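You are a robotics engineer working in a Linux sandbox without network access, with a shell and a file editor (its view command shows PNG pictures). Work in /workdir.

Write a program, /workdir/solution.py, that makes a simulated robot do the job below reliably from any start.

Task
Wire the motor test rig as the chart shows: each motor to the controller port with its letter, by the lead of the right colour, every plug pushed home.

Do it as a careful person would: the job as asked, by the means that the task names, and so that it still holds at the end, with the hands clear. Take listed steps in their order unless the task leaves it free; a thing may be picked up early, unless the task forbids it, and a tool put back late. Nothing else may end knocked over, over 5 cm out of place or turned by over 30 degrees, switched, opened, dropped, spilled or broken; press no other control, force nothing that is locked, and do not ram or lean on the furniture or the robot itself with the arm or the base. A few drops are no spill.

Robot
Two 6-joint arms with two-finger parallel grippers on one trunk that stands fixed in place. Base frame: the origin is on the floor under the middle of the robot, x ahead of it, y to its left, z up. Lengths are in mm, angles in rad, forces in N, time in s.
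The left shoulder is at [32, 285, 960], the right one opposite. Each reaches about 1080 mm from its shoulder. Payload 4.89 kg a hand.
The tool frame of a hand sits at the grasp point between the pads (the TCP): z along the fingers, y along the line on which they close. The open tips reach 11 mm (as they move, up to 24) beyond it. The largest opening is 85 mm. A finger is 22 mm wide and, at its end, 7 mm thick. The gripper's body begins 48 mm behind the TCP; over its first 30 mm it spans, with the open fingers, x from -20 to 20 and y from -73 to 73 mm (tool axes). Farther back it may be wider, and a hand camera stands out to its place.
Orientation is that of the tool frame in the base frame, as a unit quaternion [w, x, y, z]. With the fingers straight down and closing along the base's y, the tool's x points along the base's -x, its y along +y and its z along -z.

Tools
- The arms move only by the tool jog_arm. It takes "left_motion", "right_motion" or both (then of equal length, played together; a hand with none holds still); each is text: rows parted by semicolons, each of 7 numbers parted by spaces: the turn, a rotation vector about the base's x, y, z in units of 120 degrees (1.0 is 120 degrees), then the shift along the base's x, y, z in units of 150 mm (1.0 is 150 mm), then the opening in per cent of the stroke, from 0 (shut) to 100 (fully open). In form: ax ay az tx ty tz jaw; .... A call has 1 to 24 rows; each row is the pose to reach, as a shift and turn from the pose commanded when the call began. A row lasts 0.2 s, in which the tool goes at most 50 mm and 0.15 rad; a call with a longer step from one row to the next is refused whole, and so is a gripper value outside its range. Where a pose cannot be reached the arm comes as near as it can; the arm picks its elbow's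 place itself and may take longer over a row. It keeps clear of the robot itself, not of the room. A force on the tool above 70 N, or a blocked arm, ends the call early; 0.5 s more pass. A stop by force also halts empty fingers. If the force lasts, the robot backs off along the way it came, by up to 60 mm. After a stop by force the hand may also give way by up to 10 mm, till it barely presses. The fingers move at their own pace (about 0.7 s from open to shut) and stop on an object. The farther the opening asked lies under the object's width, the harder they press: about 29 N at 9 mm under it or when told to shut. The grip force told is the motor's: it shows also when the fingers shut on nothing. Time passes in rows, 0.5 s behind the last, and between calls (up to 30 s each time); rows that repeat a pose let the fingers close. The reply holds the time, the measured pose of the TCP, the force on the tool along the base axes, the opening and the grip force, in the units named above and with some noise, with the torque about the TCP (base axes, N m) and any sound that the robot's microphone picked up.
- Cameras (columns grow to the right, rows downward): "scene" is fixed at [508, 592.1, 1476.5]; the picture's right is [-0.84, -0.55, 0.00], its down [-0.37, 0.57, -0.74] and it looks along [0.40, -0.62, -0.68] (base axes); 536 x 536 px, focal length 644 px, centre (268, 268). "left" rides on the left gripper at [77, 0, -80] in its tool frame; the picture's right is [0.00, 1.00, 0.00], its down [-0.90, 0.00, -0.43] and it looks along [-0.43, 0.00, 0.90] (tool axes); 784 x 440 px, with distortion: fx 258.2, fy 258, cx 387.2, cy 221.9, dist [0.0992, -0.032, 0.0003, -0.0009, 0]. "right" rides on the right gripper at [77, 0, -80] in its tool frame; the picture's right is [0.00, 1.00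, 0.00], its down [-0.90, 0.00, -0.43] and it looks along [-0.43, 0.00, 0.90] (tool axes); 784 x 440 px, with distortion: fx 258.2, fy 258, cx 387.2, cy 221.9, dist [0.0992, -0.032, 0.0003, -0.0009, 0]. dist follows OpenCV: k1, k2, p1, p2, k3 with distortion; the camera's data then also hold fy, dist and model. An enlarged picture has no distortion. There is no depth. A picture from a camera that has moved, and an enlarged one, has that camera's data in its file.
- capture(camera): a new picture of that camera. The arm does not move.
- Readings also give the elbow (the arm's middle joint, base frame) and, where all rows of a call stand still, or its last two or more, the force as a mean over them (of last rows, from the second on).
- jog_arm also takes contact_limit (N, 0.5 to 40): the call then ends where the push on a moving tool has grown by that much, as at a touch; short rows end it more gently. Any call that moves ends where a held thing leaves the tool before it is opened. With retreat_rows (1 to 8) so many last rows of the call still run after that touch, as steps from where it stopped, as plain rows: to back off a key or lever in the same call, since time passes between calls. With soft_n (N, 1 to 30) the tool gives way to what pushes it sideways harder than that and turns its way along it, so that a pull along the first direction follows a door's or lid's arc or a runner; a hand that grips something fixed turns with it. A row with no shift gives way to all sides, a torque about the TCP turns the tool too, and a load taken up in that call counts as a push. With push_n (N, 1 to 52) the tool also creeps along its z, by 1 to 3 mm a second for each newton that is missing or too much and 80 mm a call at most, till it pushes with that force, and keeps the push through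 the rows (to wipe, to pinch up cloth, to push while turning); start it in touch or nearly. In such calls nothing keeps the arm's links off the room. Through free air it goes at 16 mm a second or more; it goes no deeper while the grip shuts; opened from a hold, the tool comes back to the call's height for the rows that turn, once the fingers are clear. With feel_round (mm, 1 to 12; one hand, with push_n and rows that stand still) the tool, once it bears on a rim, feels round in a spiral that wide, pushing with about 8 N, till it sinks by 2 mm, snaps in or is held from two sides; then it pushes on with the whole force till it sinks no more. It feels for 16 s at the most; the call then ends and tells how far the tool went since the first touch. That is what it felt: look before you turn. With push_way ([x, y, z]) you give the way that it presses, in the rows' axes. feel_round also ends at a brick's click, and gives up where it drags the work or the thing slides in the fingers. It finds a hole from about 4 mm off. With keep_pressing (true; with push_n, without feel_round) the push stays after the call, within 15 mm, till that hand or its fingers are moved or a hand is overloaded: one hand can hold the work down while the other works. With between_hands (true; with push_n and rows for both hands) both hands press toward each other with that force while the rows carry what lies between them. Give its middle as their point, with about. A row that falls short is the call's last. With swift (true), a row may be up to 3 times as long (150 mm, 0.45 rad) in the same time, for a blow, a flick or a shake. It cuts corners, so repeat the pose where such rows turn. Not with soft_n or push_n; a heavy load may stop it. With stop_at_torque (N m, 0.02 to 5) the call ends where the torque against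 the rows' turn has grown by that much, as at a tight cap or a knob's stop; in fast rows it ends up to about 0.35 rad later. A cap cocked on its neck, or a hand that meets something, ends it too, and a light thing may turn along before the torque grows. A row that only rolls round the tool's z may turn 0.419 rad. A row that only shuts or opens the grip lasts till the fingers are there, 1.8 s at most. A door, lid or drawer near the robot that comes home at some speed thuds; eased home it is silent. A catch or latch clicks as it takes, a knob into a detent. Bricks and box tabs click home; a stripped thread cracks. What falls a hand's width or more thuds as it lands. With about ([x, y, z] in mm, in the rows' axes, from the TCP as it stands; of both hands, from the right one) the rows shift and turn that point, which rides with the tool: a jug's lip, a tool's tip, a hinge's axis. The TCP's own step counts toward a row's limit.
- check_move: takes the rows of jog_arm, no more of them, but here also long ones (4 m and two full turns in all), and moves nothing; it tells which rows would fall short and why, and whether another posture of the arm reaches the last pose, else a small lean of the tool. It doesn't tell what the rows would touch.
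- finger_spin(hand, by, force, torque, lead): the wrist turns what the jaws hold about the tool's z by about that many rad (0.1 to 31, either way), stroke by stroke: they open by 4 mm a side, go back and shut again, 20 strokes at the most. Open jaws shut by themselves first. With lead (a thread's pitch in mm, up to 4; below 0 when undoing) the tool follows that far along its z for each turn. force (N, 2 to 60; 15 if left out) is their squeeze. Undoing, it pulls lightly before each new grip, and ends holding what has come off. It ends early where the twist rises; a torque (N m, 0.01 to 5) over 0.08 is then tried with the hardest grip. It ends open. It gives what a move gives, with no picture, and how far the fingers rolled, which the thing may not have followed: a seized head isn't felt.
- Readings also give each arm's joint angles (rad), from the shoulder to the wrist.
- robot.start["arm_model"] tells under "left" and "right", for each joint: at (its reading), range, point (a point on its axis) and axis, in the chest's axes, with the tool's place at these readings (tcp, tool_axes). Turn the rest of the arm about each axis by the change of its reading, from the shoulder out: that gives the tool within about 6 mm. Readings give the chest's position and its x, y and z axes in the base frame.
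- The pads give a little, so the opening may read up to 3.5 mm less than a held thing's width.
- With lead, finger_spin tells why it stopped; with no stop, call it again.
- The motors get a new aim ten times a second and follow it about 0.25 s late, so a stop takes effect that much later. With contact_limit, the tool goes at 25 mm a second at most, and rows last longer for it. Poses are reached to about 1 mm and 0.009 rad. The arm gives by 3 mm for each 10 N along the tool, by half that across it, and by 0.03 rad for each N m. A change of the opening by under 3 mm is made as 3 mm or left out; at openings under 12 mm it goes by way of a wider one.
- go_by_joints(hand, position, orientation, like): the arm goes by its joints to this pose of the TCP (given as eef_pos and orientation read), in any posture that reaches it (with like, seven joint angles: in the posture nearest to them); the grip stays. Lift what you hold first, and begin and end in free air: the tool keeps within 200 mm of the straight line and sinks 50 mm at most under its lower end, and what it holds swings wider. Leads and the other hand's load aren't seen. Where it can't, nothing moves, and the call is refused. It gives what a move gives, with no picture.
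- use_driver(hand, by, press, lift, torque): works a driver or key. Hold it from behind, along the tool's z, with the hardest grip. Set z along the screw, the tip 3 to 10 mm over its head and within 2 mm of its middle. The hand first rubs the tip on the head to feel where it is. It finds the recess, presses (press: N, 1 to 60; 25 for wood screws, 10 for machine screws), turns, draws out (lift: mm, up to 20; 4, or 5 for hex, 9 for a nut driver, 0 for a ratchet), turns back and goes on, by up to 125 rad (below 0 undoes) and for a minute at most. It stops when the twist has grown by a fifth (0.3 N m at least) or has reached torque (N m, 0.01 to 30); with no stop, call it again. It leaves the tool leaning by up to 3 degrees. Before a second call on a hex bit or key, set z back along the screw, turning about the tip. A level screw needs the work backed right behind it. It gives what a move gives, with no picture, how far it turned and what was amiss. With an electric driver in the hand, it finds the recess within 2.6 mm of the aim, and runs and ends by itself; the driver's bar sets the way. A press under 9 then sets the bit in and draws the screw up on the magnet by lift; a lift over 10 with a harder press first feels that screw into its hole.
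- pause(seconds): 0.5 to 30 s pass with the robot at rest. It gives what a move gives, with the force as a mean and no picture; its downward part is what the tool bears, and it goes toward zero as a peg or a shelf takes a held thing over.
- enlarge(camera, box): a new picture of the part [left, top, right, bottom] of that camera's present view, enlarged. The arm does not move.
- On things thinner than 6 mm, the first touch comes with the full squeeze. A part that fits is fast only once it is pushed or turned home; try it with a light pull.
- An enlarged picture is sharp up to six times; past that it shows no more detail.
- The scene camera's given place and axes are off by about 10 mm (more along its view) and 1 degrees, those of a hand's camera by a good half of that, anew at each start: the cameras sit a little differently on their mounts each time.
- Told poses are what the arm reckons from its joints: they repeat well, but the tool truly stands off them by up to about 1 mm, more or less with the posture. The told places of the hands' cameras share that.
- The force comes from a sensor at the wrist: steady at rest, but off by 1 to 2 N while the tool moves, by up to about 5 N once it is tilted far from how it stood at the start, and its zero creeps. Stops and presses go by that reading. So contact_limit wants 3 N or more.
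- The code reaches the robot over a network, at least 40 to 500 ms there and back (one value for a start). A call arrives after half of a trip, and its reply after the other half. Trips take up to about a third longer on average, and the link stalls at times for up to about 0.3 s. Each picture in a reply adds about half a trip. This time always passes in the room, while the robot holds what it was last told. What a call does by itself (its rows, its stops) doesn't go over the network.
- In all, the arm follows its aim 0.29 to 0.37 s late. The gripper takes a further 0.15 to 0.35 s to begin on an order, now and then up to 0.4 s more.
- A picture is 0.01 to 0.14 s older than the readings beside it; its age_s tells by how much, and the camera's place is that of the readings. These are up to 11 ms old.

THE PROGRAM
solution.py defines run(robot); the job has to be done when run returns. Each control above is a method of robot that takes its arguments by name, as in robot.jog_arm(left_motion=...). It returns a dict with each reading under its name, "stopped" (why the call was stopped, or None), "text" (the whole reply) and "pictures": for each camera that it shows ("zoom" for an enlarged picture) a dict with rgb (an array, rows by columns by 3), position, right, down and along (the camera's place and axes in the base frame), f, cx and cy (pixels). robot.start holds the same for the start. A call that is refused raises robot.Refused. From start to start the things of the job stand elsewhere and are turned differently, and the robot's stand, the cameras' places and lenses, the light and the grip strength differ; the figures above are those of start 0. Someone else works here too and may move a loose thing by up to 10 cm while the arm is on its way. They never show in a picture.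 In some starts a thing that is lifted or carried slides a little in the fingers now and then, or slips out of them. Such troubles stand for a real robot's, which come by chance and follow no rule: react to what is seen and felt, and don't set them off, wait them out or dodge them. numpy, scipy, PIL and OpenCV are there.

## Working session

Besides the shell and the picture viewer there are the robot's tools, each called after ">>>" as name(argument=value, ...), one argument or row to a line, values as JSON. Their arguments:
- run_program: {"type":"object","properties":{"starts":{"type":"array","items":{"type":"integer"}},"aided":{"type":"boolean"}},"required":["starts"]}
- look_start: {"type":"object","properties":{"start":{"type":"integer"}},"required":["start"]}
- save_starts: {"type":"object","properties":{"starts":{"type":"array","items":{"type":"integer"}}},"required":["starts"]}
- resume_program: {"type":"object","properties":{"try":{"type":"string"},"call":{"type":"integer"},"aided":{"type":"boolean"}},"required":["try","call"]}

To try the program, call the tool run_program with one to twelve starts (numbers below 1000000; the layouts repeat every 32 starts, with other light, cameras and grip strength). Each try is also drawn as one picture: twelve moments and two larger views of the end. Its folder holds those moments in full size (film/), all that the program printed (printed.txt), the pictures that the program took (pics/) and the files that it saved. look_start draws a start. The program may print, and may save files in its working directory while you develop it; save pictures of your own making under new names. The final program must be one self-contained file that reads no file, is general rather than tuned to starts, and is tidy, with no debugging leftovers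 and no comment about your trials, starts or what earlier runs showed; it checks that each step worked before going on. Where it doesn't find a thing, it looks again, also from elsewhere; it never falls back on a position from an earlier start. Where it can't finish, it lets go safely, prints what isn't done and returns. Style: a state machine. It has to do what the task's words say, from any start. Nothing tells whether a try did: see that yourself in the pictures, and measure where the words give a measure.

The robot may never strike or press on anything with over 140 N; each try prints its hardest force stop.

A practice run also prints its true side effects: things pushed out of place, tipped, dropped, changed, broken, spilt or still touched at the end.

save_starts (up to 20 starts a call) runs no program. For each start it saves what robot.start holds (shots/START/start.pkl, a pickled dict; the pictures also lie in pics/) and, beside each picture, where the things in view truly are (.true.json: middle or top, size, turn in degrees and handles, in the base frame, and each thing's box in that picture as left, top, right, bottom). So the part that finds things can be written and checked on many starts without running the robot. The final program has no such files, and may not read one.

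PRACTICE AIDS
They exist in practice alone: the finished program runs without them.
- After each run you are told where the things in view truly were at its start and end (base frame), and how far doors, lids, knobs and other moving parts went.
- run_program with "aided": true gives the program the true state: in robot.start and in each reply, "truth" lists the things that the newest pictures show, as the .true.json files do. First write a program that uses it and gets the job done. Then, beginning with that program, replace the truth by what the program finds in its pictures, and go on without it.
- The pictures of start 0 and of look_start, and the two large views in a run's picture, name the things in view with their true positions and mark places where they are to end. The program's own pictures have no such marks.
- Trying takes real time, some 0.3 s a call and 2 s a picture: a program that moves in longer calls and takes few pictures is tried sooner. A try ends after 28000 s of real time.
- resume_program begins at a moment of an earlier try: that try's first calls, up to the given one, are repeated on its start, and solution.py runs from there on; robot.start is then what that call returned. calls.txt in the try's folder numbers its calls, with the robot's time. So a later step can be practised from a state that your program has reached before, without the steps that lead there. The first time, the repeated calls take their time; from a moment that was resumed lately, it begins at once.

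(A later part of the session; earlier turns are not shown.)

View /workdir/v/a.png

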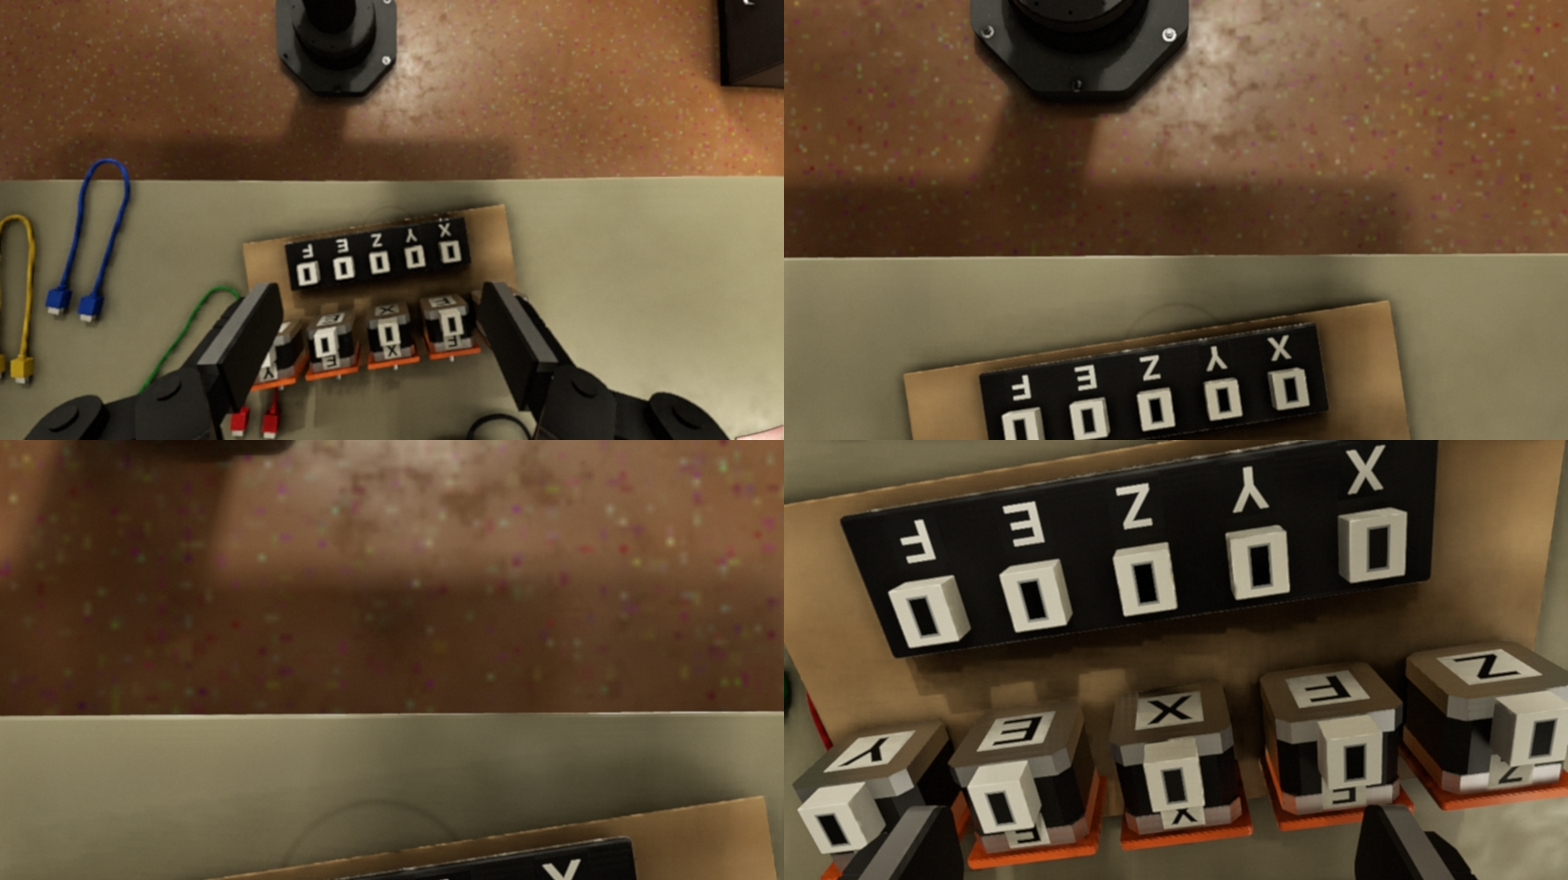

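```bash
cd /workdir && ls -la . src runs && cat src/a_core.py
```

```text
.:
total 15372
drwxr-xr-x  8 agent agent     4096 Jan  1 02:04 .
drwxr-xr-x 22 root  root      4096 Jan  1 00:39 ..
-rw-r--r--  1 agent agent     2528 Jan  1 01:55 ba.py
-rw-r--r--  1 agent agent     3742 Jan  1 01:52 base.py
-rw-r--r--  1 agent agent      812 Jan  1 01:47 k0.py
-rw-r--r--  1 agent agent     1061 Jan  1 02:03 lib.py
-rw-r--r--  1 agent agent     2403 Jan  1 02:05 mock.py
-rw-r--r--  1 agent agent      856 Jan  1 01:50 mont.py
-rw-r--r--  1 agent agent     1014 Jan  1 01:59 ov.py
-rw-r--r--  1 agent agent 15639682 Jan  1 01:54 p6.pkl
drwxr-xr-x  2 agent agent     4096 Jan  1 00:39 pics
drwxr-xr-x 13 agent agent     4096 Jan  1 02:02 runs
drwxr-xr-x 34 agent agent     4096 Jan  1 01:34 shots
-rw-r--r--  1 agent agent    23408 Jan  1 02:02 solution.py
drwxr-xr-x  2 agent agent     4096 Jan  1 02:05 src
drwxr-xr-x  3 agent agent     4096 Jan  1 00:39 start0
-rw-r--r--  1 agent agent      870 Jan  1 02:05 t1.py
-rw-r--r--  1 agent agent      817 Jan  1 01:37 tr.py
drwxr-xr-x  2 agent agent     4096 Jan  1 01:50 v
-rw-r--r--  1 agent agent      268 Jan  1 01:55 x6.pkl

runs:
total 52
drwxr-xr-x 13 agent agent 4096 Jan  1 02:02 .
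drwxr-xr-x  8 agent agent 4096 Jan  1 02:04 ..
drwxr-xr-x  4 agent agent 4096 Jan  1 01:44 003_start0
drwxr-xr-x  4 agent agent 4096 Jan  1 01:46 004_start0
drwxr-xr-x  4 agent agent 4096 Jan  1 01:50 005_start0
drwxr-xr-x  4 agent agent 4096 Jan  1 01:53 006_start0
drwxr-xr-x  4 agent agent 4096 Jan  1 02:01 007_start13
drwxr-xr-x  4 agent agent 4096 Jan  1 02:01 007_start2
drwxr-xr-x  4 agent agent 4096 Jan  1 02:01 007_start7
drwxr-xr-x  4 agent agent 4096 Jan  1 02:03 008_start13
drwxr-xr-x  4 agent agent 4096 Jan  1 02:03 008_start2
drwxr-xr-x  4 agent agent 4096 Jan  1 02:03 008_start20
drwxr-xr-x  4 agent agent 4096 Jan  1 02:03 008_start7

src:
total 48
drwxr-xr-x 2 agent agent  4096 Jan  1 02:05 .
drwxr-xr-x 8 agent agent  4096 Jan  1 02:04 ..
-rw-r--r-- 1 agent agent 16156 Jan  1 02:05 a_core.py
-rw-r--r-- 1 agent agent  4931 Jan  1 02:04 b_rig.py
-rw-r--r-- 1 agent agent  6134 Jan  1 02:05 c_chart.py
-rw-r--r-- 1 agent agent  1479 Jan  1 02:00 dev.py
-rw-r--r-- 1 agent agent  1720 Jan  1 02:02 probe1.py
"""Wire the motor test rig as its chart shows.

The left hand reads the rig and the chart. Then, lead by lead: the right hand
lifts the lead off the bench, the left hand takes the plug that hangs from it,
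the right hand takes the cord just above the other plug, the left hand pushes
its plug into the controller, takes the other one over and pushes it into the
motor. Lengths are in mm and angles in rad, in the robot's base frame.
"""
import itertools
import math

import cv2
import numpy as np
from scipy import ndimage
from scipy.optimize import least_squares, linear_sum_assignment
from scipy.spatial.transform import Rotation

X, Y, Z = np.eye(3)
DEG = math.pi / 180
HANDS = ("left", "right")


class Setback(Exception):
    """A step did not work; the state machine decides what comes next."""


# ---------------------------------------------------------------- geometry

def unit(v):
    v = np.asarray(v, float)
    return v / (np.linalg.norm(v) + 1e-12)


def norm(v):
    return float(np.linalg.norm(v))


def cross(a, b):
    return np.array([a[1] * b[2] - a[2] * b[1], a[2] * b[0] - a[0] * b[2], a[0] * b[1] - a[1] * b[0]])


def heading(angle):
    return np.array([math.cos(angle), math.sin(angle), 0.0])


def azimuth(v):
    return math.atan2(v[1], v[0])


def wrap(angle, period=2 * math.pi):
    return (angle + period / 2) % period - period / 2


def turn(rotvec):
    return cv2.Rodrigues(np.asarray(rotvec, float).reshape(3, 1))[0]


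def turn_between(a, b):
    """Rotation vector that carries the axes a onto the axes b."""
    return Rotation.from_matrix(b @ a.T).as_rotvec()


def axes(z, x):
    """Right-handed axes with this z, and their x as near to the given one as can be."""
    z = unit(z)
    x = unit(x - z * (z @ x))
    return np.column_stack([x, cross(z, x), z])


def leaning(toward, lean):
    """Tool axes: fingers down, swung toward an azimuth by lean, the camera trailing."""
    return turn(Z * toward) @ turn(-Y * lean) @ np.diag([-1.0, 1.0, -1.0])


class Pose:
    def __init__(self, p, R):
        self.p, self.R = np.asarray(p, float), np.asarray(R, float)

    def __matmul__(self, other):
        return Pose(self.p + self.R @ other.p, self.R @ other.R)

    def inverse(self):
        return Pose(-self.R.T @ self.p, self.R.T)

    def to_world(self, points):
        return np.asarray(points, float) @ self.R.T + self.p

    def to_local(self, points):
        return (np.asarray(points, float) - self.p) @ self.R

    def shifted(self, v):
        return Pose(self.p + v, self.R)

    def backed(self, distance):
        return self.shifted(-distance * self.R[:, 2])

    def turned(self, rotvec, about):
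        Q = turn(rotvec)
        return Pose(about + Q @ (self.p - about), Q @ self.R)

    def toward(self, other, share):
        return Pose(self.p + share * (other.p - self.p), turn(share * turn_between(self.R, other.R)) @ self.R)


# ---------------------------------------------------------------- the arms

SHOULDER = np.array([60.0, -420.0, 960.0])  # of the right arm; the left one is its mirror image
UPPER_ARM, FOREARM, ARM_OFFSET, WRIST, TOOL = 425.0, 392.0, 134.0, 100.0, 242.0
JOINT_LOW = np.array([-2.9, -1.6, 0.25, -1.05, 0.25, -2.98])
JOINT_HIGH = np.array([2.9, 1.9, 2.75, 4.65, 2.5, 2.98])
MIRROR = {"left": np.diag([1.0, -1.0, 1.0]), "right": np.eye(3)}
STROKE = 85.0
TIP = 23.7  # how far nearly shut fingers reach beyond the TCP
CAMERA = Pose([77.0, 0.0, -80.0], axes([-0.43, 0, 0.90], Y))


def joints_for(hand, pose):
    """Joint angles for a tool pose in the arm's usual posture, or None if out of range."""
    M = MIRROR[hand]
    R = M @ pose.R @ M
    w = M @ pose.p - TOOL * R[:, 2] - SHOULDER
    if math.hypot(w[0], w[1]) <= ARM_OFFSET:
        return None
    pan = azimuth(w) - math.asin(ARM_OFFSET / math.hypot(w[0], w[1]))
    ahead, aside = heading(pan), heading(pan + math.pi / 2)
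    u = unit(cross(R[:, 2], aside))
    x, z = (w - WRIST * u) @ ahead, (w - WRIST * u)[2]
    bend = (x * x + z * z - UPPER_ARM ** 2 - FOREARM ** 2) / (2 * UPPER_ARM * FOREARM)
    if abs(bend) > 1:
        return None
    elbow = math.acos(bend)
    lift = math.atan2(x, z) - math.atan2(FOREARM * math.sin(elbow), UPPER_ARM + FOREARM * bend)
    pitch = wrap(lift + elbow - math.atan2(-u[2], u @ ahead) - 1.8) + 1.8
    q = np.array([pan, lift, elbow, pitch, math.acos(np.clip(R[:, 2] @ aside, -1, 1)),
                  math.atan2(u @ R[:, 1], -u @ R[:, 0])])
    return q if np.all(q > JOINT_LOW) and np.all(q < JOINT_HIGH) else None


def arm_at(hand, q):
    """The tool pose, and the elbow and the three wrist joints, at these joint angles."""
    ahead, aside = heading(q[0]), heading(q[0] + math.pi / 2)
    elbow = SHOULDER + 7 * aside + UPPER_ARM * (math.sin(q[1]) * ahead + math.cos(q[1]) * Z)
    first = elbow + FOREARM * (math.sin(q[1] + q[2]) * ahead + math.cos(q[1] + q[2]) * Z)
    second = first + (ARM_OFFSET - 7) * aside
    u = math.cos(q[1] + q[2] - q[3]) * ahead - math.sin(q[1] + q[2] - q[3]) * Z
    along = math.cos(q[4]) * aside + math.sin(q[4]) * cross(aside, u)
    third = second + WRIST * u
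    M = MIRROR[hand]
    R = axes(along, -u) @ turn(Z * q[5])
    return Pose(M @ (third + TOOL * along), M @ R @ M), np.array([elbow, first, second, third]) @ M


def hand_balls(gap):
    """Balls (x, y, z, radius; tool frame) that cover the gripper and its camera."""
    y, tip = gap / 2, TIP - 12.7 * (gap / STROKE) ** 2.5
    finger = [(x, y + 3.5, tip - d, 5) for x in (-6, 6) for d in (5, 13, 21)]
    finger += [(0, y + 10, tip - 30, 13), (0, y + 15, tip - 48, 17), (0, 0.75 * y + 24, -45, 21), (0, 42, -66, 25)]
    body = [(0, 0, -68, 27), (-40, 0, -96, 26), (82, 0, -92, 21), (55, 0, -108, 10)]
    body += [(0, 0, z, 42) for z in (-118, -160, -200)]
    return np.array(finger + [(x, -s, z, r) for x, s, z, r in finger] + body, float)


def arm_balls(hand, pose, gap):
    """Balls (x, y, z, radius; base frame) that cover hand, wrist and forearm, or None if out of reach."""
    q = joints_for(hand, pose)
    if q is None:
        return None
    elbow, first, second, third = arm_at(hand, q)[1]
    links = [first + s * (elbow - first) for s in (0, 0.2, 0.4, 0.6)]
    links += [(first + second) / 2, second, (second + third) / 2, third, third + 0.2 * (third - pose.p)]
    balls = hand_balls(gap)
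    balls[:, :3] = pose.to_world(balls[:, :3])
    return np.vstack([balls, np.column_stack([links, np.full(len(links), 55.0)])])


def room_between(a, b):
    return float((np.linalg.norm(a[:, None, :3] - b[:, :3], axis=2) - a[:, 3:] - b[:, 3]).min())


def room_to_box(balls, frame, half):
    return float((np.linalg.norm(np.maximum(np.abs(frame.to_local(balls[:, :3])) - half, 0), axis=1)
                  - balls[:, 3]).min())


def route(hand, start, goal, q_start):
    """The way between two tool poses as a function of 0..1: straight if the joints allow it."""
    q_goal = joints_for(hand, goal)
    if q_goal is None:
        raise Setback(f"a pose is out of the {hand} arm's reach")
    steps = [q_start] + [joints_for(hand, start.toward(goal, s)) for s in np.linspace(0, 1, 17)[1:]]
    short = norm(goal.p - start.p) < 40 and norm(turn_between(start.R, goal.R)) < 0.2
    if short or all(q is not None for q in steps) and np.abs(np.diff(steps, axis=0)).max() < 0.5:
        return lambda s: start.toward(goal, s)

    def by_joints(s):
        pose = arm_at(hand, q_start + s * (q_goal - q_start))[0]
        straight = Pose(start.p + s * (goal.p - start.p), pose.R)
        return straight if on_line else pose

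    swept = [Pose(start.p + s * (goal.p - start.p), arm_at(hand, q_start + s * (q_goal - q_start))[0].R)
             for s in np.linspace(0, 1, 25)[1:]]
    steps = [q_start] + [joints_for(hand, pose) for pose in swept]
    on_line = all(q is not None for q in steps) and np.abs(np.diff(steps, axis=0)).max() < 0.5
    return by_joints


# ---------------------------------------------------------------- pictures

class View:
    """An undistorted picture, with the pose of the camera that took it."""

    def __init__(self, picture, offset, mount):
        self.rgb = np.asarray(picture["rgb"], np.float32)
        self.told = Pose(picture["position"] - offset, axes(picture["along"], np.asarray(picture["right"])))
        self.f = float(picture["f"])
        self.centre = np.array([picture["cx"], picture["cy"]]) - 0.5
        self.pose = self.told @ mount

    def project(self, points):
        v = self.pose.to_local(points)
        return v[..., :2] / np.maximum(v[..., 2:], 1.0) * self.f + self.centre

    def rays(self, pixels):
        flat = (np.asarray(pixels, float) - self.centre) / self.f
        return np.concatenate([flat, np.ones(flat.shape[:-1] + (1,))], -1) @ self.pose.R.T

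    def on_level(self, pixels, z):
        rays = self.rays(pixels)
        return self.pose.p + rays * (z - self.pose.p[2]) / np.minimum(rays[..., 2:], -1e-3)

    def shows(self, points, margin=0):
        uv = self.project(points)
        return np.all((uv >= margin) & (uv <= np.array(self.rgb.shape[1::-1]) - 1 - margin), -1)

    def scale(self, point):
        """Pixels per mm at a point."""
        return self.f / max(self.pose.to_local(point)[2], 1.0)

    def sample(self, points, image=None):
        return sample(self.rgb if image is None else image, self.project(points))


def sample(image, pixels):
    """Bilinear look-up at any array of pixel positions."""
    flat = np.asarray(pixels, np.float32).reshape(-1, 2)
    padded = np.pad(flat, ((0, -len(flat) % 512), (0, 0))).reshape(-1, 512, 2)
    out = cv2.remap(image, padded, None, cv2.INTER_LINEAR, borderMode=cv2.BORDER_REPLICATE)
    return out.reshape((-1,) + image.shape[2:])[:len(flat)].reshape(np.shape(pixels)[:-1] + image.shape[2:])


def sheet(centre, right, down, width, height, step):
    """A grid of points on a flat rectangle, as rows by columns."""
    u, v = np.meshgrid(np.arange(-width / 2, width / 2, step), np.arange(-height / 2, height / 2, step))
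    return centre + u[..., None] * right + v[..., None] * down


def blur(image, sigma):
    return cv2.GaussianBlur(image, (0, 0), sigma)


def disc(radius):
    size = 2 * max(1, int(round(radius))) + 1
    return cv2.getStructuringElement(cv2.MORPH_ELLIPSE, (size, size))


# ---------------------------------------------------------------- the robot

class Hands:
    """Moves the arms to absolute poses and takes pictures with the hand cameras."""

    def __init__(self, robot):
        self.robot = robot
        self.reply = robot.start
        self.lens = {h: robot.start["pictures"][h] for h in HANDS}
        self.mount = {h: Pose(np.zeros(3), np.eye(3)) for h in HANDS}
        self.offsets = {h: [self.lens[h]["position"] - (self.measured(h) @ CAMERA).p] for h in HANDS}
        self.aim = {h: self.measured(h) for h in HANDS}
        self.opening = {h: min(STROKE, self.gap(h)) for h in HANDS}

    def measured(self, hand):
        w, x, y, z = self.reply[hand + "_orientation"]
        return Pose(self.reply[hand + "_eef_pos"], Rotation.from_quat([x, y, z, w]).as_matrix())

    def gap(self, hand):
        return self.reply[hand + "_finger_gap"]

    def force(self, hand):
        return np.array(self.reply[hand + "_ft_force"])

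    def joints(self, hand):
        return np.array(self.reply[hand + "_joint angles"])[[0, 1, 3, 4, 5, 6]]

    def play(self, paths, **options):
        """One jog_arm call through lists of poses. Returns why it stopped early, or None."""
        for hand, path in paths.items():
            aim = self.aim[hand]
            rows = [[*turn_between(aim.R, pose.R) / (120 * DEG), *(pose.p - aim.p) / 150,
                     100 * self.opening[hand] / STROKE] for pose in path]
            options[hand + "_motion"] = "; ".join(" ".join(f"{v:.5f}" for v in row) for row in rows)
        try:
            self.reply = self.robot.jog_arm(**options)
        except self.robot.Refused as refusal:
            raise Setback(f"a move was refused: {refusal}")
        for hand, path in paths.items():
            now = self.measured(hand)
            arrived = norm(now.p - path[-1].p) < 4 and norm(turn_between(now.R, path[-1].R)) < 0.04
            self.aim[hand] = path[-1] if arrived and not self.reply["stopped"] and "push_n" not in options else now
        return self.reply["stopped"]

    def go(self, left=None, right=None, speed=220.0, rest=0):
        """Glide one or both hands to their goals; a way that is blocked is a setback."""
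        goals = {h: g for h, g in zip(HANDS, (left, right)) if g is not None}
        ways = {h: route(h, self.aim[h], g, self.joints(h)) for h, g in goals.items()}
        shares = np.linspace(0, 1, 25)
        cost = np.zeros(24)
        for way in ways.values():
            poses = [way(s) for s in shares]
            cost = np.maximum(cost, [max(norm(b.p - a.p) / (0.2 * speed), norm(turn_between(a.R, b.R)) / 0.13)
                                     for a, b in zip(poses, poses[1:])])
        total = np.r_[0, np.cumsum(cost + 1e-6)]
        ramp = [0.5] if total[-1] > 1.5 else []
        pace = np.cumsum(ramp + [1.0] * max(1, math.ceil(total[-1] - len(ramp))) + ramp)
        rows = list(np.interp(pace / pace[-1] * total[-1], total, shares)) + [1.0] * rest
        for part in np.array_split(rows, math.ceil(len(rows) / 24)):
            stopped = self.play({h: [way(s) for s in part] for h, way in ways.items()})
            if stopped:
                raise Setback(f"a move ended early: {stopped}")
        for hand, goal in goals.items():
            if norm(self.measured(hand).p - goal.p) > 6:
                raise Setback(f"the {hand} arm did not get where it should")

    def move(self, hand, goal, **options):
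        self.go(**{hand: goal}, **options)

    def feel(self, hand, goal, limit=4.0):
        """Creep straight toward a goal. Returns whether something was touched on the way."""
        start = self.aim[hand]
        rows = min(24, max(1, math.ceil(norm(goal.p - start.p) / 5)))
        return bool(self.play({hand: [start.toward(goal, (i + 1) / rows) for i in range(rows)]},
                              contact_limit=limit))

    def settle(self, hand, goal):
        """Go to a pose close by and take out what the arm is off by."""
        self.move(hand, goal, speed=60.0, rest=2)
        now = self.measured(hand)
        if norm(now.p - goal.p) > 0.35:
            self.move(hand, self.aim[hand].shifted(goal.p - now.p), rest=2)

    def jaws(self, hand, opening):
        self.opening[hand] = opening
        self.play({hand: [self.aim[hand]] * 3})
        return self.gap(hand)

    def wait(self, seconds=0.5):
        self.reply = self.robot.pause(seconds=seconds)

    def camera(self, hand):
        return self.measured(hand) @ CAMERA @ self.mount[hand]

    def look(self, hand, target, width):
        """An enlarged picture round a point, about width mm wide there."""
        lens = self.lens[hand]
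        rows, columns = lens["rgb"].shape[:2]
        v = self.camera(hand).to_local(target)
        flat = v[:2] / max(v[2], 1.0)
        r2 = min(flat @ flat, 2.0)
        middle = flat * (1 + lens["dist"][0] * r2 + lens["dist"][1] * r2 * r2) * lens["f"] + [lens["cx"], lens["cy"]]
        half = np.clip(width / 2 * lens["f"] / max(v[2], 1.0), columns / 12, columns / 2) * np.array([1, rows / columns])
        middle = np.clip(middle, half, np.array([columns, rows]) - half)
        box = [int(round(c)) for c in (*(middle - half), *(middle + half))]
        picture = self.robot.enlarge(camera=hand, box=box)["pictures"]["zoom"]
        # The told places of camera and tool differ by a steady bit; pictures are put in the tool's reckoning.
        self.offsets[hand].append(picture["position"] - (self.measured(hand) @ CAMERA).p)
        return View(picture, np.median(self.offsets[hand], axis=0), self.mount[hand])


def viewpoint(target, toward, lean, distance, above=0.0):
    """A tool pose whose camera sees the target at this distance, that much above its picture's middle."""
    R = leaning(toward, lean)
    sight = R @ CAMERA.R @ turn(X * above) @ Z
    return Pose(target - distance * sight - R @ CAMERA.p, R)
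```

```bash
cd /workdir && cat src/b_rig.py src/c_chart.py
```

```text
# ---------------------------------------------------------------- the rig

BENCH_HEIGHT = 750.0  # first guess; the rig's sockets give the measured one
PORT_PITCH, MOTOR_PITCH, ROW_GAP = 36.0, 57.0, 60.0
PORT_HEIGHT, MOTOR_HEIGHT = 44.0, 68.0
# Socket mouths, ports first, from left to right. Rig frame: on the bench under the middle port, x to the motors.
SOCKETS = np.array([(0, PORT_PITCH * k, PORT_HEIGHT) for k in (2, 1, 0, -1, -2)]
                   + [(ROW_GAP, MOTOR_PITCH * k, MOTOR_HEIGHT) for k in (2, 1, 0, -1, -2)])


def find_slots(view):
    """Pixel middles of the dark, convex holes in bright patches."""
    grey = blur(view.rgb.min(2), 0.7)
    reach = int(view.f / 25) | 1
    bright = (grey > 0.58 * cv2.dilate(grey, np.ones((reach, reach), np.uint8))) & (grey > 40)
    contours, tree = cv2.findContours(bright.astype(np.uint8), cv2.RETR_CCOMP, cv2.CHAIN_APPROX_NONE)
    middles = []
    for contour, links in zip(contours, tree[0] if contours else ()):
        m = cv2.moments(contour)
        size = m["m00"] / view.f ** 2
        if links[3] >= 0 and 1e-4 < size < 8e-3 and m["m00"] > 0.88 * cv2.contourArea(cv2.convexHull(contour)):
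            middles.append((m["m10"] / m["m00"], m["m01"] / m["m00"]))
    return np.array(middles).reshape(-1, 2)


def match_slots(view, slots, rig, tolerance):
    """The sockets that have a slot within tolerance (mm) of where they should show, and those slots."""
    if not len(slots):
        return np.zeros(0, int), slots
    sockets = rig.to_world(SOCKETS)
    apart = np.linalg.norm(view.project(sockets)[:, None] - slots, axis=2) / view.scale(sockets.mean(0))
    seen = np.flatnonzero(apart.min(1) < tolerance)
    return seen, slots[apart.argmin(1)[seen]]


def pair_slots(view, rig):
    """Like match_slots, for a camera or a rig that may be off by some 30 mm."""
    slots = find_slots(view)
    expected = view.project(rig.to_world(SOCKETS))
    scale = view.scale(rig.to_world(SOCKETS.mean(0)))
    shifts = sorted((s - e for s in slots for e in expected if norm(s - e) < 34 * scale), key=norm) or [np.zeros(2)]
    shift = max(shifts, key=lambda d: len(match_slots(view, slots - d, rig, 7)[0]))
    seen, pixels = match_slots(view, slots - shift, rig, 7)
    if len(seen) < 5 or seen.min() > 4 or seen.max() < 5:
        return seen[:0], pixels[:0]
    warp = cv2.estimateAffine2D(pixels + shift, expected[seen], ransacReprojThreshold=2.5 * scale)[0]
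    if warp is None:
        return seen[:0], pixels[:0]
    seen, pixels = match_slots(view, slots @ warp[:, :2].T + warp[:, 2], rig, 3)
    return seen, np.linalg.solve(warp[:, :2], (pixels - warp[:, 2]).T).T


def rig_frame(x):
    return Pose(x[:3], turn(Z * x[3]))


def spot_rig(view):
    """The rig's frame from one picture, or None."""
    slots = find_slots(view)
    best, most = None, 6
    for bench in BENCH_HEIGHT + np.array([0, -25, 25, -50, 50]):
        points = view.on_level(slots, bench + PORT_HEIGHT)
            for steps in (2, 3, 4):
                if abs(norm(a - b) / steps - PORT_PITCH) > 2.5:
                    continue
                for first in range(5 - steps):
                    middle = a + (b - a) * (2 - first) / steps
                    x = np.r_[middle[:2], bench, azimuth(a - b) - math.pi / 2]
                    count = len(match_slots(view, slots, rig_frame(x), 7)[0])
                    if count > most:
                        best, most = x, count
    if best is None:
        return None
    seen, pixels = match_slots(view, slots, rig_frame(best), 7)
    return rig_frame(least_squares(lambda x: (view.project(rig_frame(x).to_world(SOCKETS[seen])) - pixels).ravel(),
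                                   best, loss="soft_l1").x)


def calibrate(views, rig):
    """Fit the rig's frame and how the cameras sit on their mounts to pictures (hand, view) of the slots."""
    matches = [(hand, view, *pair_slots(view, rig)) for hand, view in views]
    matches = [m for m in matches if len(m[2]) >= 5]
    if sum(m[0] == "left" for m in matches) < 3 or sum(m[0] == "right" for m in matches) < 1:
        raise Setback("too few pictures show the rig's sockets")

    def mounts(x):
        return {h: Pose(m[:3], turn(m[3:] / 300)) for h, m in zip(HANDS, x[4:].reshape(2, 6))}

    def misfit(x):
        sockets, mount, out = rig_frame(x).to_world(SOCKETS), mounts(x), []
        for hand, view, seen, pixels in matches:
            view.pose = view.told @ mount[hand]
            out.append((view.project(sockets[seen]) - pixels).ravel() * (1.0 if hand == "left" else 0.3))
        return np.concatenate(out + [0.15 * x[4:]])

    fit = least_squares(misfit, np.r_[rig.p, azimuth(rig.R[:, 0]), np.zeros(12)], loss="soft_l1", x_scale="jac")
    if np.median(np.abs(misfit(fit.x))) > 1.2:
        raise Setback("the pictures of the rig do not agree")
    return rig_frame(fit.x), mounts(fit.x)


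# ---------------------------------------------------------------- letters and the chart

STROKES = {"X": [(0, 0, 1, 1), (1, 0, 0, 1)],
           "Y": [(0, 0, .5, .55), (1, 0, .5, .55), (.5, .55, .5, 1)],
           "Z": [(0, 0, 1, 0), (1, .05, 0, .95), (0, 1, 1, 1)],
           "E": [(0, 0, 0, 1), (0, 0, 1, 0), (0, .5, .9, .5), (0, 1, 1, 1)],
           "F": [(0, 0, 0, 1), (0, 0, 1, 0), (0, .52, .9, .52)]}
LETTERS = list(STROKES)
COLOURS = {"red": (1, .1, .1), "green": (.15, 1, .3), "blue": (.1, .35, 1), "yellow": (1, .8, .08), "white": (1, 1, 1)}
TILE_SPAN, TILE_PITCH = 300.0, 42.3  # between the chart's two columns of letter tiles, and between its rows


def glyph_vector(mask):
    cut = mask[rows.min():rows.max() + 1, columns.min():columns.max() + 1].astype(np.float32)
    small = blur(cv2.resize(cut, (20, 20), interpolation=cv2.INTER_AREA), 1.0)
    return unit(small.ravel() - small.mean())


def letter_scores(ink):
    """How well the main mark in an upright patch (ink is high) fits each letter."""
    rows, columns = ink.shape
    core = ink[rows // 5:-rows // 5, columns // 5:-columns // 5]
    labels, count = ndimage.label(ink > np.mean(np.percentile(core, [8, 92])))
    inner = labels[rows // 4:-rows // 4, columns // 4:-columns // 4]
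    if not count or not inner.any():
        return np.zeros(len(LETTERS))
    mark = glyph_vector(labels == np.bincount(inner[inner > 0]).argmax())
    scores = []
    for letter in LETTERS:
        fits = []
        for width in (34, 60):
            drawn = np.zeros((100, 100), np.uint8)
            for x0, y0, x1, y1 in STROKES[letter]:
                cv2.line(drawn, (int(15 + x0 * width), int(15 + y0 * 70)), (int(15 + x1 * width), int(15 + y1 * 70)), 1, 14)
            fits.append(glyph_vector(drawn) @ mark)
        scores.append(max(fits))
    return np.array(scores)


def assign(scores, names, least, what):
    """Give each row of scores its own name; every one has to be a clear reading."""
    rows, columns = linear_sum_assignment(-scores)
    if scores[rows, columns].min() < least or np.sum(scores.argmax(1) != columns) > 1:
        raise Setback(f"could not read {what}")
    return [names[c] for c in columns]


def read_rig(views, rig):
    """The letters of the five ports and of the five motors, from left to right."""
    right, back = -rig.R[:, 1], rig.R[:, 0]
    ports, motors = np.zeros((2, len(views), 5, len(LETTERS)))
    for (n, view), k in itertools.product(enumerate(views), range(5)):
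        patch = sheet(rig.to_world(SOCKETS[k] + [-20, 0, -9]), right, -back, 17, 19, 0.3)
        if view.shows(patch).all():
            ports[n, k] = letter_scores(view.sample(patch).mean(2))
        patch = sheet(rig.to_world(SOCKETS[5 + k] + [-12, 0, -32]), right, -Z, 19, 19, 0.3)
        if view.shows(patch).all() and (view.pose.p - patch[0, 0]) @ back < -60:
            motors[n, k] = letter_scores(-view.sample(patch).mean(2))
    return (assign(ports.max(0), LETTERS, 0.5, "the ports' letters"),
            assign(motors.max(0), LETTERS, 0.5, "the motors' letters"))


def find_tiles(view):
    """Pixel middles of the chart's letter tiles as five rows (top first) of two (left first)."""
    rgb = blur(view.rgb, 0.8)
    paper = cv2.dilate(rgb.mean(2), np.ones((61, 61), np.uint8))
    dark = (rgb.max(2) + np.ptp(rgb, axis=2) < 0.55 * paper).astype(np.uint8)
    contours, tree = cv2.findContours(cv2.morphologyEx(dark, cv2.MORPH_OPEN, disc(1)), cv2.RETR_CCOMP,
                                      cv2.CHAIN_APPROX_NONE)
    tiles = []
    for contour, links in zip(contours, tree[0] if contours else ()):
        m = cv2.moments(contour)
        if links[3] < 0 <= links[2] and 1e-3 < m["m00"] / view.f ** 2 < 5e-2:
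            sides = cv2.minAreaRect(contour)[1]
            if m["m00"] > 0.7 * sides[0] * sides[1] and max(sides) < 2.6 * min(sides):
                tiles.append((m["m10"] / m["m00"], m["m01"] / m["m00"]))
    tiles, columns = np.array(tiles).reshape(-1, 2), []
    height = view.rays(tiles)[:, 2] / np.linalg.norm(view.rays(tiles), axis=1)
    for top, bottom in itertools.permutations(range(len(tiles)), 2):
        line = tiles[bottom] - tiles[top]
        share = (tiles - tiles[top]) @ line / (line @ line)
        off = np.linalg.norm(tiles - tiles[top] - share[:, None] * line, axis=1)
        on = np.flatnonzero((off < 0.03 * norm(line)) & (share > -0.01) & (share < 1.01))
        if height[top] > height[bottom] and len(on) == 5 and np.abs(np.diff(np.sort(share[on])) - 0.25).max() < 0.09:
            columns.append(tiles[on[np.argsort(share[on])]])
    if len(columns) != 2:
        raise Setback("could not find the chart")
    if cross(view.rays(columns[0][2]), view.rays(columns[1][2]))[2] > 0:
        columns.reverse()
    return np.stack(columns, axis=1)


def read_chart(view):
    """The lead colour for each letter, and the chart's frame (x right, y down the sheet)."""
    pixels = find_tiles(view)
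    tiles = np.array([[(side * TILE_SPAN / 2, row * TILE_PITCH, 0) for side in (-1, 1)] for row in range(-2, 3)])
    lens = np.array([[view.f, 0, view.centre[0]], [0, view.f, view.centre[1]], [0, 0, 1]])
    _, rotvec, shift = cv2.solvePnP(tiles.reshape(-1, 3), pixels.reshape(-1, 2), lens, None)
    chart = view.pose @ Pose(shift.ravel(), turn(rotvec))
    right, down = chart.R[:, 0], chart.R[:, 1]
    letters, colours = [], []
    for row in tiles:
        letters.append(np.mean([letter_scores(view.sample(sheet(tile, right, down, 30, 35, 0.5)).mean(2))
                                for tile in chart.to_world(row)], axis=0))
        middle = chart.to_world(row.mean(0))
        stripe = np.median(view.sample(sheet(middle, right, down, 160, 4, 1.0)), axis=(0, 1))
        paper = np.percentile(view.sample(sheet(middle, right, down, 160, TILE_PITCH, 1.0)), 85, axis=(0, 1))
        colours.append([unit(stripe / paper) @ unit(c) for c in COLOURS.values()])
    return dict(zip(assign(np.array(letters), LETTERS, 0.5, "the chart's letters"),
                    assign(np.array(colours), list(COLOURS), 0.9, "the chart's colours"))), chart
```

```bash
cd /workdir && cat src/dev.py src/probe1.py lib.py mont.py mock.py tr.py
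```

```text
# ---- development hooks
import pickle, time, os
_T0 = time.time()
_N = [0]
TAG = ['']
np.set_printoptions(precision=2, suppress=True, linewidth=200)
_look = Hands.look
def _save(name, obj):
    pickle.dump(obj, open(name, 'wb'))
def _dlook(self, hand, target, width):
    v = _look(self, hand, target, width)
    _N[0] += 1
    v.n = _N[0]
    import sys
    tag = sys._getframe(1).f_code.co_name
    rec = dict(n=v.n, tag=tag, note=TAG[0], hand=hand, jpg=cv2.imencode('.png', v.rgb.astype(np.uint8)[:, :, ::-1])[1], f=v.f, centre=v.centre, told=(v.told.p, v.told.R), pose=(v.pose.p, v.pose.R),
               tools={h: (self.measured(h).p, self.measured(h).R, self.gap(h)) for h in HANDS}, target=np.array(target), clock=self.reply['clock'])
    _save('v%03d.pkl' % v.n, rec)
    return v
Hands.look = _dlook
_play = Hands.play
def _dplay(self, paths, **o):
    import sys
    r = _play(self, paths, **o)
    with open('moves.txt', 'a') as f:
        fr = sys._getframe(1); names = []
        while fr and len(names) < 4: names.append(fr.f_code.co_name); fr = fr.f_back
        for h in paths:
            print('%.1f' % self.reply['clock'], 'rt%.0f' % (time.time() - _T0), '<'.join(names), h, len(paths[h]), paths[h][-1].p.round(1), self.measured(h).p, 'F', self.force(h), 'gap', self.gap(h), o or '', r or '',
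              [l for l in self.reply['text'].split('\n') if not l.startswith(('left', 'right', 'chest', 'clock'))] or '', file=f)
    return r
Hands.play = _dplay

def run(robot):
    hands = Hands(robot)
    guess = np.array([800., 250, 800])
    hands.move('left', Pose([640, 250, 1010], leaning(0, 20 * DEG)), rest=2)
    v = hands.look('left', guess, 600)
    rig = spot_rig(v)
    print('spot', rig.p, azimuth(rig.R[:, 0]) / DEG)
    mid = rig.to_world([30, 0, 56]); yaw = azimuth(rig.R[:, 0])
    views = [('left', v)]
    hands.move('left', Pose(rig.to_world([-150, 0, 270]), leaning(yaw, 72 * DEG)), rest=2)
    hands.look('left', rig.to_world([250, 0, 230]), 700)
    for az, lean, d in [(0, 20, 230), (55, 5, 210), (-55, 5, 210), (-90, 20, 230)]:
        hands.move('left', viewpoint(mid, yaw + az * DEG, lean * DEG, d), rest=2)
        views.append(('left', hands.look('left', mid, 320)))
    hands.move('left', Pose([600, 450, 1030], leaning(0, 20 * DEG)))
    for az, lean, d in [(50, 22, 350), (20, 25, 380)]:
        for dd in range(0, 300, 20):
            g = viewpoint(mid, az * DEG, lean * DEG, d + dd, 0)
            if joints_for('right', g) is not None: break
        print(dd)
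        hands.move('right', g, rest=2)
        views.append(('right', hands.look('right', mid, 340)))
    rig, hands.mount = calibrate(views, rig)
    print('rig', rig.p, azimuth(rig.R[:, 0]) / DEG, [(m.p, turn_between(np.eye(3), m.R) / DEG) for m in hands.mount.values()])
    _save('rig.pkl', dict(rig=(rig.p, rig.R), mount={h: (m.p, m.R) for h, m in hands.mount.items()}))
    for dy in (-250, -440):
        t = rig.p + [70, dy, 0]
        g = next(g for g in (viewpoint(t, 0.3, l * DEG, 400, 8 * DEG) for l in range(0, 60, 4)) if joints_for('right', g) is not None)
        hands.move('right', g, rest=2)
        hands.look('right', t, 720)
    print('real', time.time() - _T0)
import glob,pickle,os,time
for _f in sorted(glob.glob('/workdir/src/[a-h]_*.py')):
    if os.path.basename(_f)[1]=='_': exec(compile(open(_f).read(),_f,'exec'))
from mont import mont
np.set_printoptions(precision=2,suppress=True,linewidth=200)
def load(run,n):
    r=pickle.load(open(glob.glob(f'/workdir/runs/{run}')[0]+f'/v{n:03d}.pkl','rb'))
    v=View.__new__(View);v.rgb=cv2.imdecode(r['jpg'],1)[:,:,::-1].astype(np.float32);v.f=r['f'];v.centre=r['centre']
    v.told=Pose(*r['told']);v.pose=Pose(*r['pose']);v.r=r;v.n=n;v.hand=r['hand'];v.tag=r['tag']
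    v.tools={h:Pose(*t[:2]) for h,t in r['tools'].items()};v.gaps={h:t[2] for h,t in r['tools'].items()}
    return v
def loadall(run): return [load(run,int(f[-7:-4])) for f in sorted(glob.glob(f'/workdir/runs/{run}/v???.pkl'))]
def bgr(v): return np.ascontiguousarray(np.clip(v.rgb if hasattr(v,'rgb') else v,0,255).astype(np.uint8)[:,:,::-1])
def dots(im,uv,col=(255,0,255),r=2):
    for u in np.reshape(uv,(-1,2)): cv2.circle(im,(int(u[0]*8),int(u[1]*8)),int(r*8),col,-1,cv2.LINE_AA,3)
    return im
import sys,pickle,cv2,numpy as np
def mont(ims,cols,w,out='v/a.jpg',labels=None):
    t=[]
    for k,i in enumerate(ims):
        i=cv2.resize(i,(w,round(i.shape[0]*w/i.shape[1])),interpolation=cv2.INTER_AREA if i.shape[1]>w else cv2.INTER_CUBIC)
        if labels: cv2.putText(i,str(labels[k]),(4,16),0,0.55,(255,0,255),2)
        t.append(i)
    rows=[]
    for k in range(0,len(t),cols):
        r=t[k:k+cols];h=max(i.shape[0] for i in r)
        r=[np.pad(i,((0,h-i.shape[0]),(0,0),(0,0))) for i in r]+[np.zeros((h,w,3),np.uint8)]*(cols-len(r))
        rows.append(np.hstack(r))
    cv2.imwrite(out,np.vstack(rows),[cv2.IMWRITE_JPEG_QUALITY,92])
if __name__=='__main__':
    d=pickle.load(open(sys.argv[1],'rb'));ks=sys.argv[4:] or list(d)
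    mont([np.ascontiguousarray(d[k]['rgb'][:,:,::-1]) for k in ks],int(sys.argv[2]),int(sys.argv[3]),labels=ks)
"""Kinematic stand-in for dry runs: catches typos and unreachable poses."""
import pickle,sys,os,numpy as np,cv2
def make(ns,start,rigpose):
    Pose,turn,joints_for,CAMERA,Rot=ns['Pose'],ns['turn'],ns['joints_for'],ns['CAMERA'],ns['Rotation']
    class R:
        class Refused(Exception): pass
        def __init__(s):
            s.start=pickle.load(open(f'/workdir/shots/{start}/start.pkl','rb'));s.r=dict(s.start)
            s.p={h:Pose(s.r[h+'_eef_pos'],Rot.from_quat(np.roll(s.r[h+'_orientation'],-1)).as_matrix()) for h in ('left','right')}
        def jog_arm(s,**k):
            s.r=dict(s.r)
            for h in ('left','right'):
                if h+'_motion' in k:
                    rows=np.array([[float(x) for x in r.split()] for r in k[h+'_motion'].split(';')]);assert len(rows)<=24
                    a=s.p[h];prev=a
                    for r in rows:
                        n=Pose(a.p+r[3:6]*150,turn(r[:3]*np.radians(120))@a.R)
                        assert np.linalg.norm(n.p-prev.p)<50 and np.linalg.norm(ns['turn_between'](n.R,prev.R))<.15,(h,n.p-prev.p,ns['turn_between'](n.R,prev.R));prev=n
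                    s.p[h]=n;s.r[h+'_eef_pos']=list(n.p);s.r[h+'_orientation']=list(np.roll(Rot.from_matrix(n.R).as_quat(),1))
                    q=joints_for(h,n);s.r[h+'_joint angles']=list(np.insert(q,2,0));s.r[h+'_finger_gap']=rows[-1][6]*.85
            s.r['clock']+=.2*len(rows)+.7
            return s.r
        def pause(s,seconds): return s.r
        def enlarge(s,camera,box):
            c=s.p[camera]@CAMERA;z=784/(box[2]-box[0])
            pic=dict(rgb=np.zeros((443,784,3),np.uint8),position=c.p,right=c.R[:,0],down=c.R[:,1],along=c.R[:,2],f=258.2*z,cx=(387.2-box[0])*z,cy=(221.9-box[1])*z)
            v=ns['View'](pic,0,Pose(np.zeros(3),np.eye(3)))
            for p in ns['SOCKETS']:
                for (a,b),col in (((9.5,8.4),200),((6.8,3.4),20)):
                    cv2.fillConvexPoly(pic['rgb'],(v.project(rigpose.to_world(p+np.array([[a,b,0],[a,-b,0],[-a,-b,0],[-a,b,0]])))*16).astype(np.int32),(col,)*3,cv2.LINE_AA,4)
            return {'pictures':{'zoom':pic}}
    return R()
if __name__=='__main__':
    ns={};exec(open('/workdir/solution.py').read(),ns);os.makedirs('/tmp/m',exist_ok=True);os.chdir('/tmp/m')
    for st,x,y,a in ((2,676,215,-1),(7,866,329,-4),(13,848,335,4)):
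        ns['run'](make(ns,st,ns['rig_frame']([x,y,750,np.radians(a)])))
import json,pickle,numpy as np
def truth(s):
    T={}
    for c in ('scene','left','right'):
        for t in json.load(open(f'shots/{s}/pics/000_{c}.true.json'))['things']:
            T[(t['name'],tuple(t['centre']))]=t
    return list(T.values())
if __name__=='__main__':
  for s in range(32):
    T=truth(s)
    r=[t for t in T if 'rig' in t['name']][0]
    d=pickle.load(open(f'shots/{s}/start.pkl','rb'))
    print(s,'rig',r['centre'],r['yaw'],r['size'],'|',' '.join(f"{t['name'][0]}({t['centre'][0]:.0f},{t['centre'][1]:.0f},{t['yaw']:.0f}{'' if abs(t['tilt']-90)<4 and t['centre'][2]<757 else ' t%d z%d'%(t['tilt'],t['centre'][2])})" for t in T if 'plug' in t['name']), set(t['name'] for t in T if 'plug' not in t['name'] and 'lead' not in t['name'] and 'rig' not in t['name']) or '', d['chest position'][2])
```

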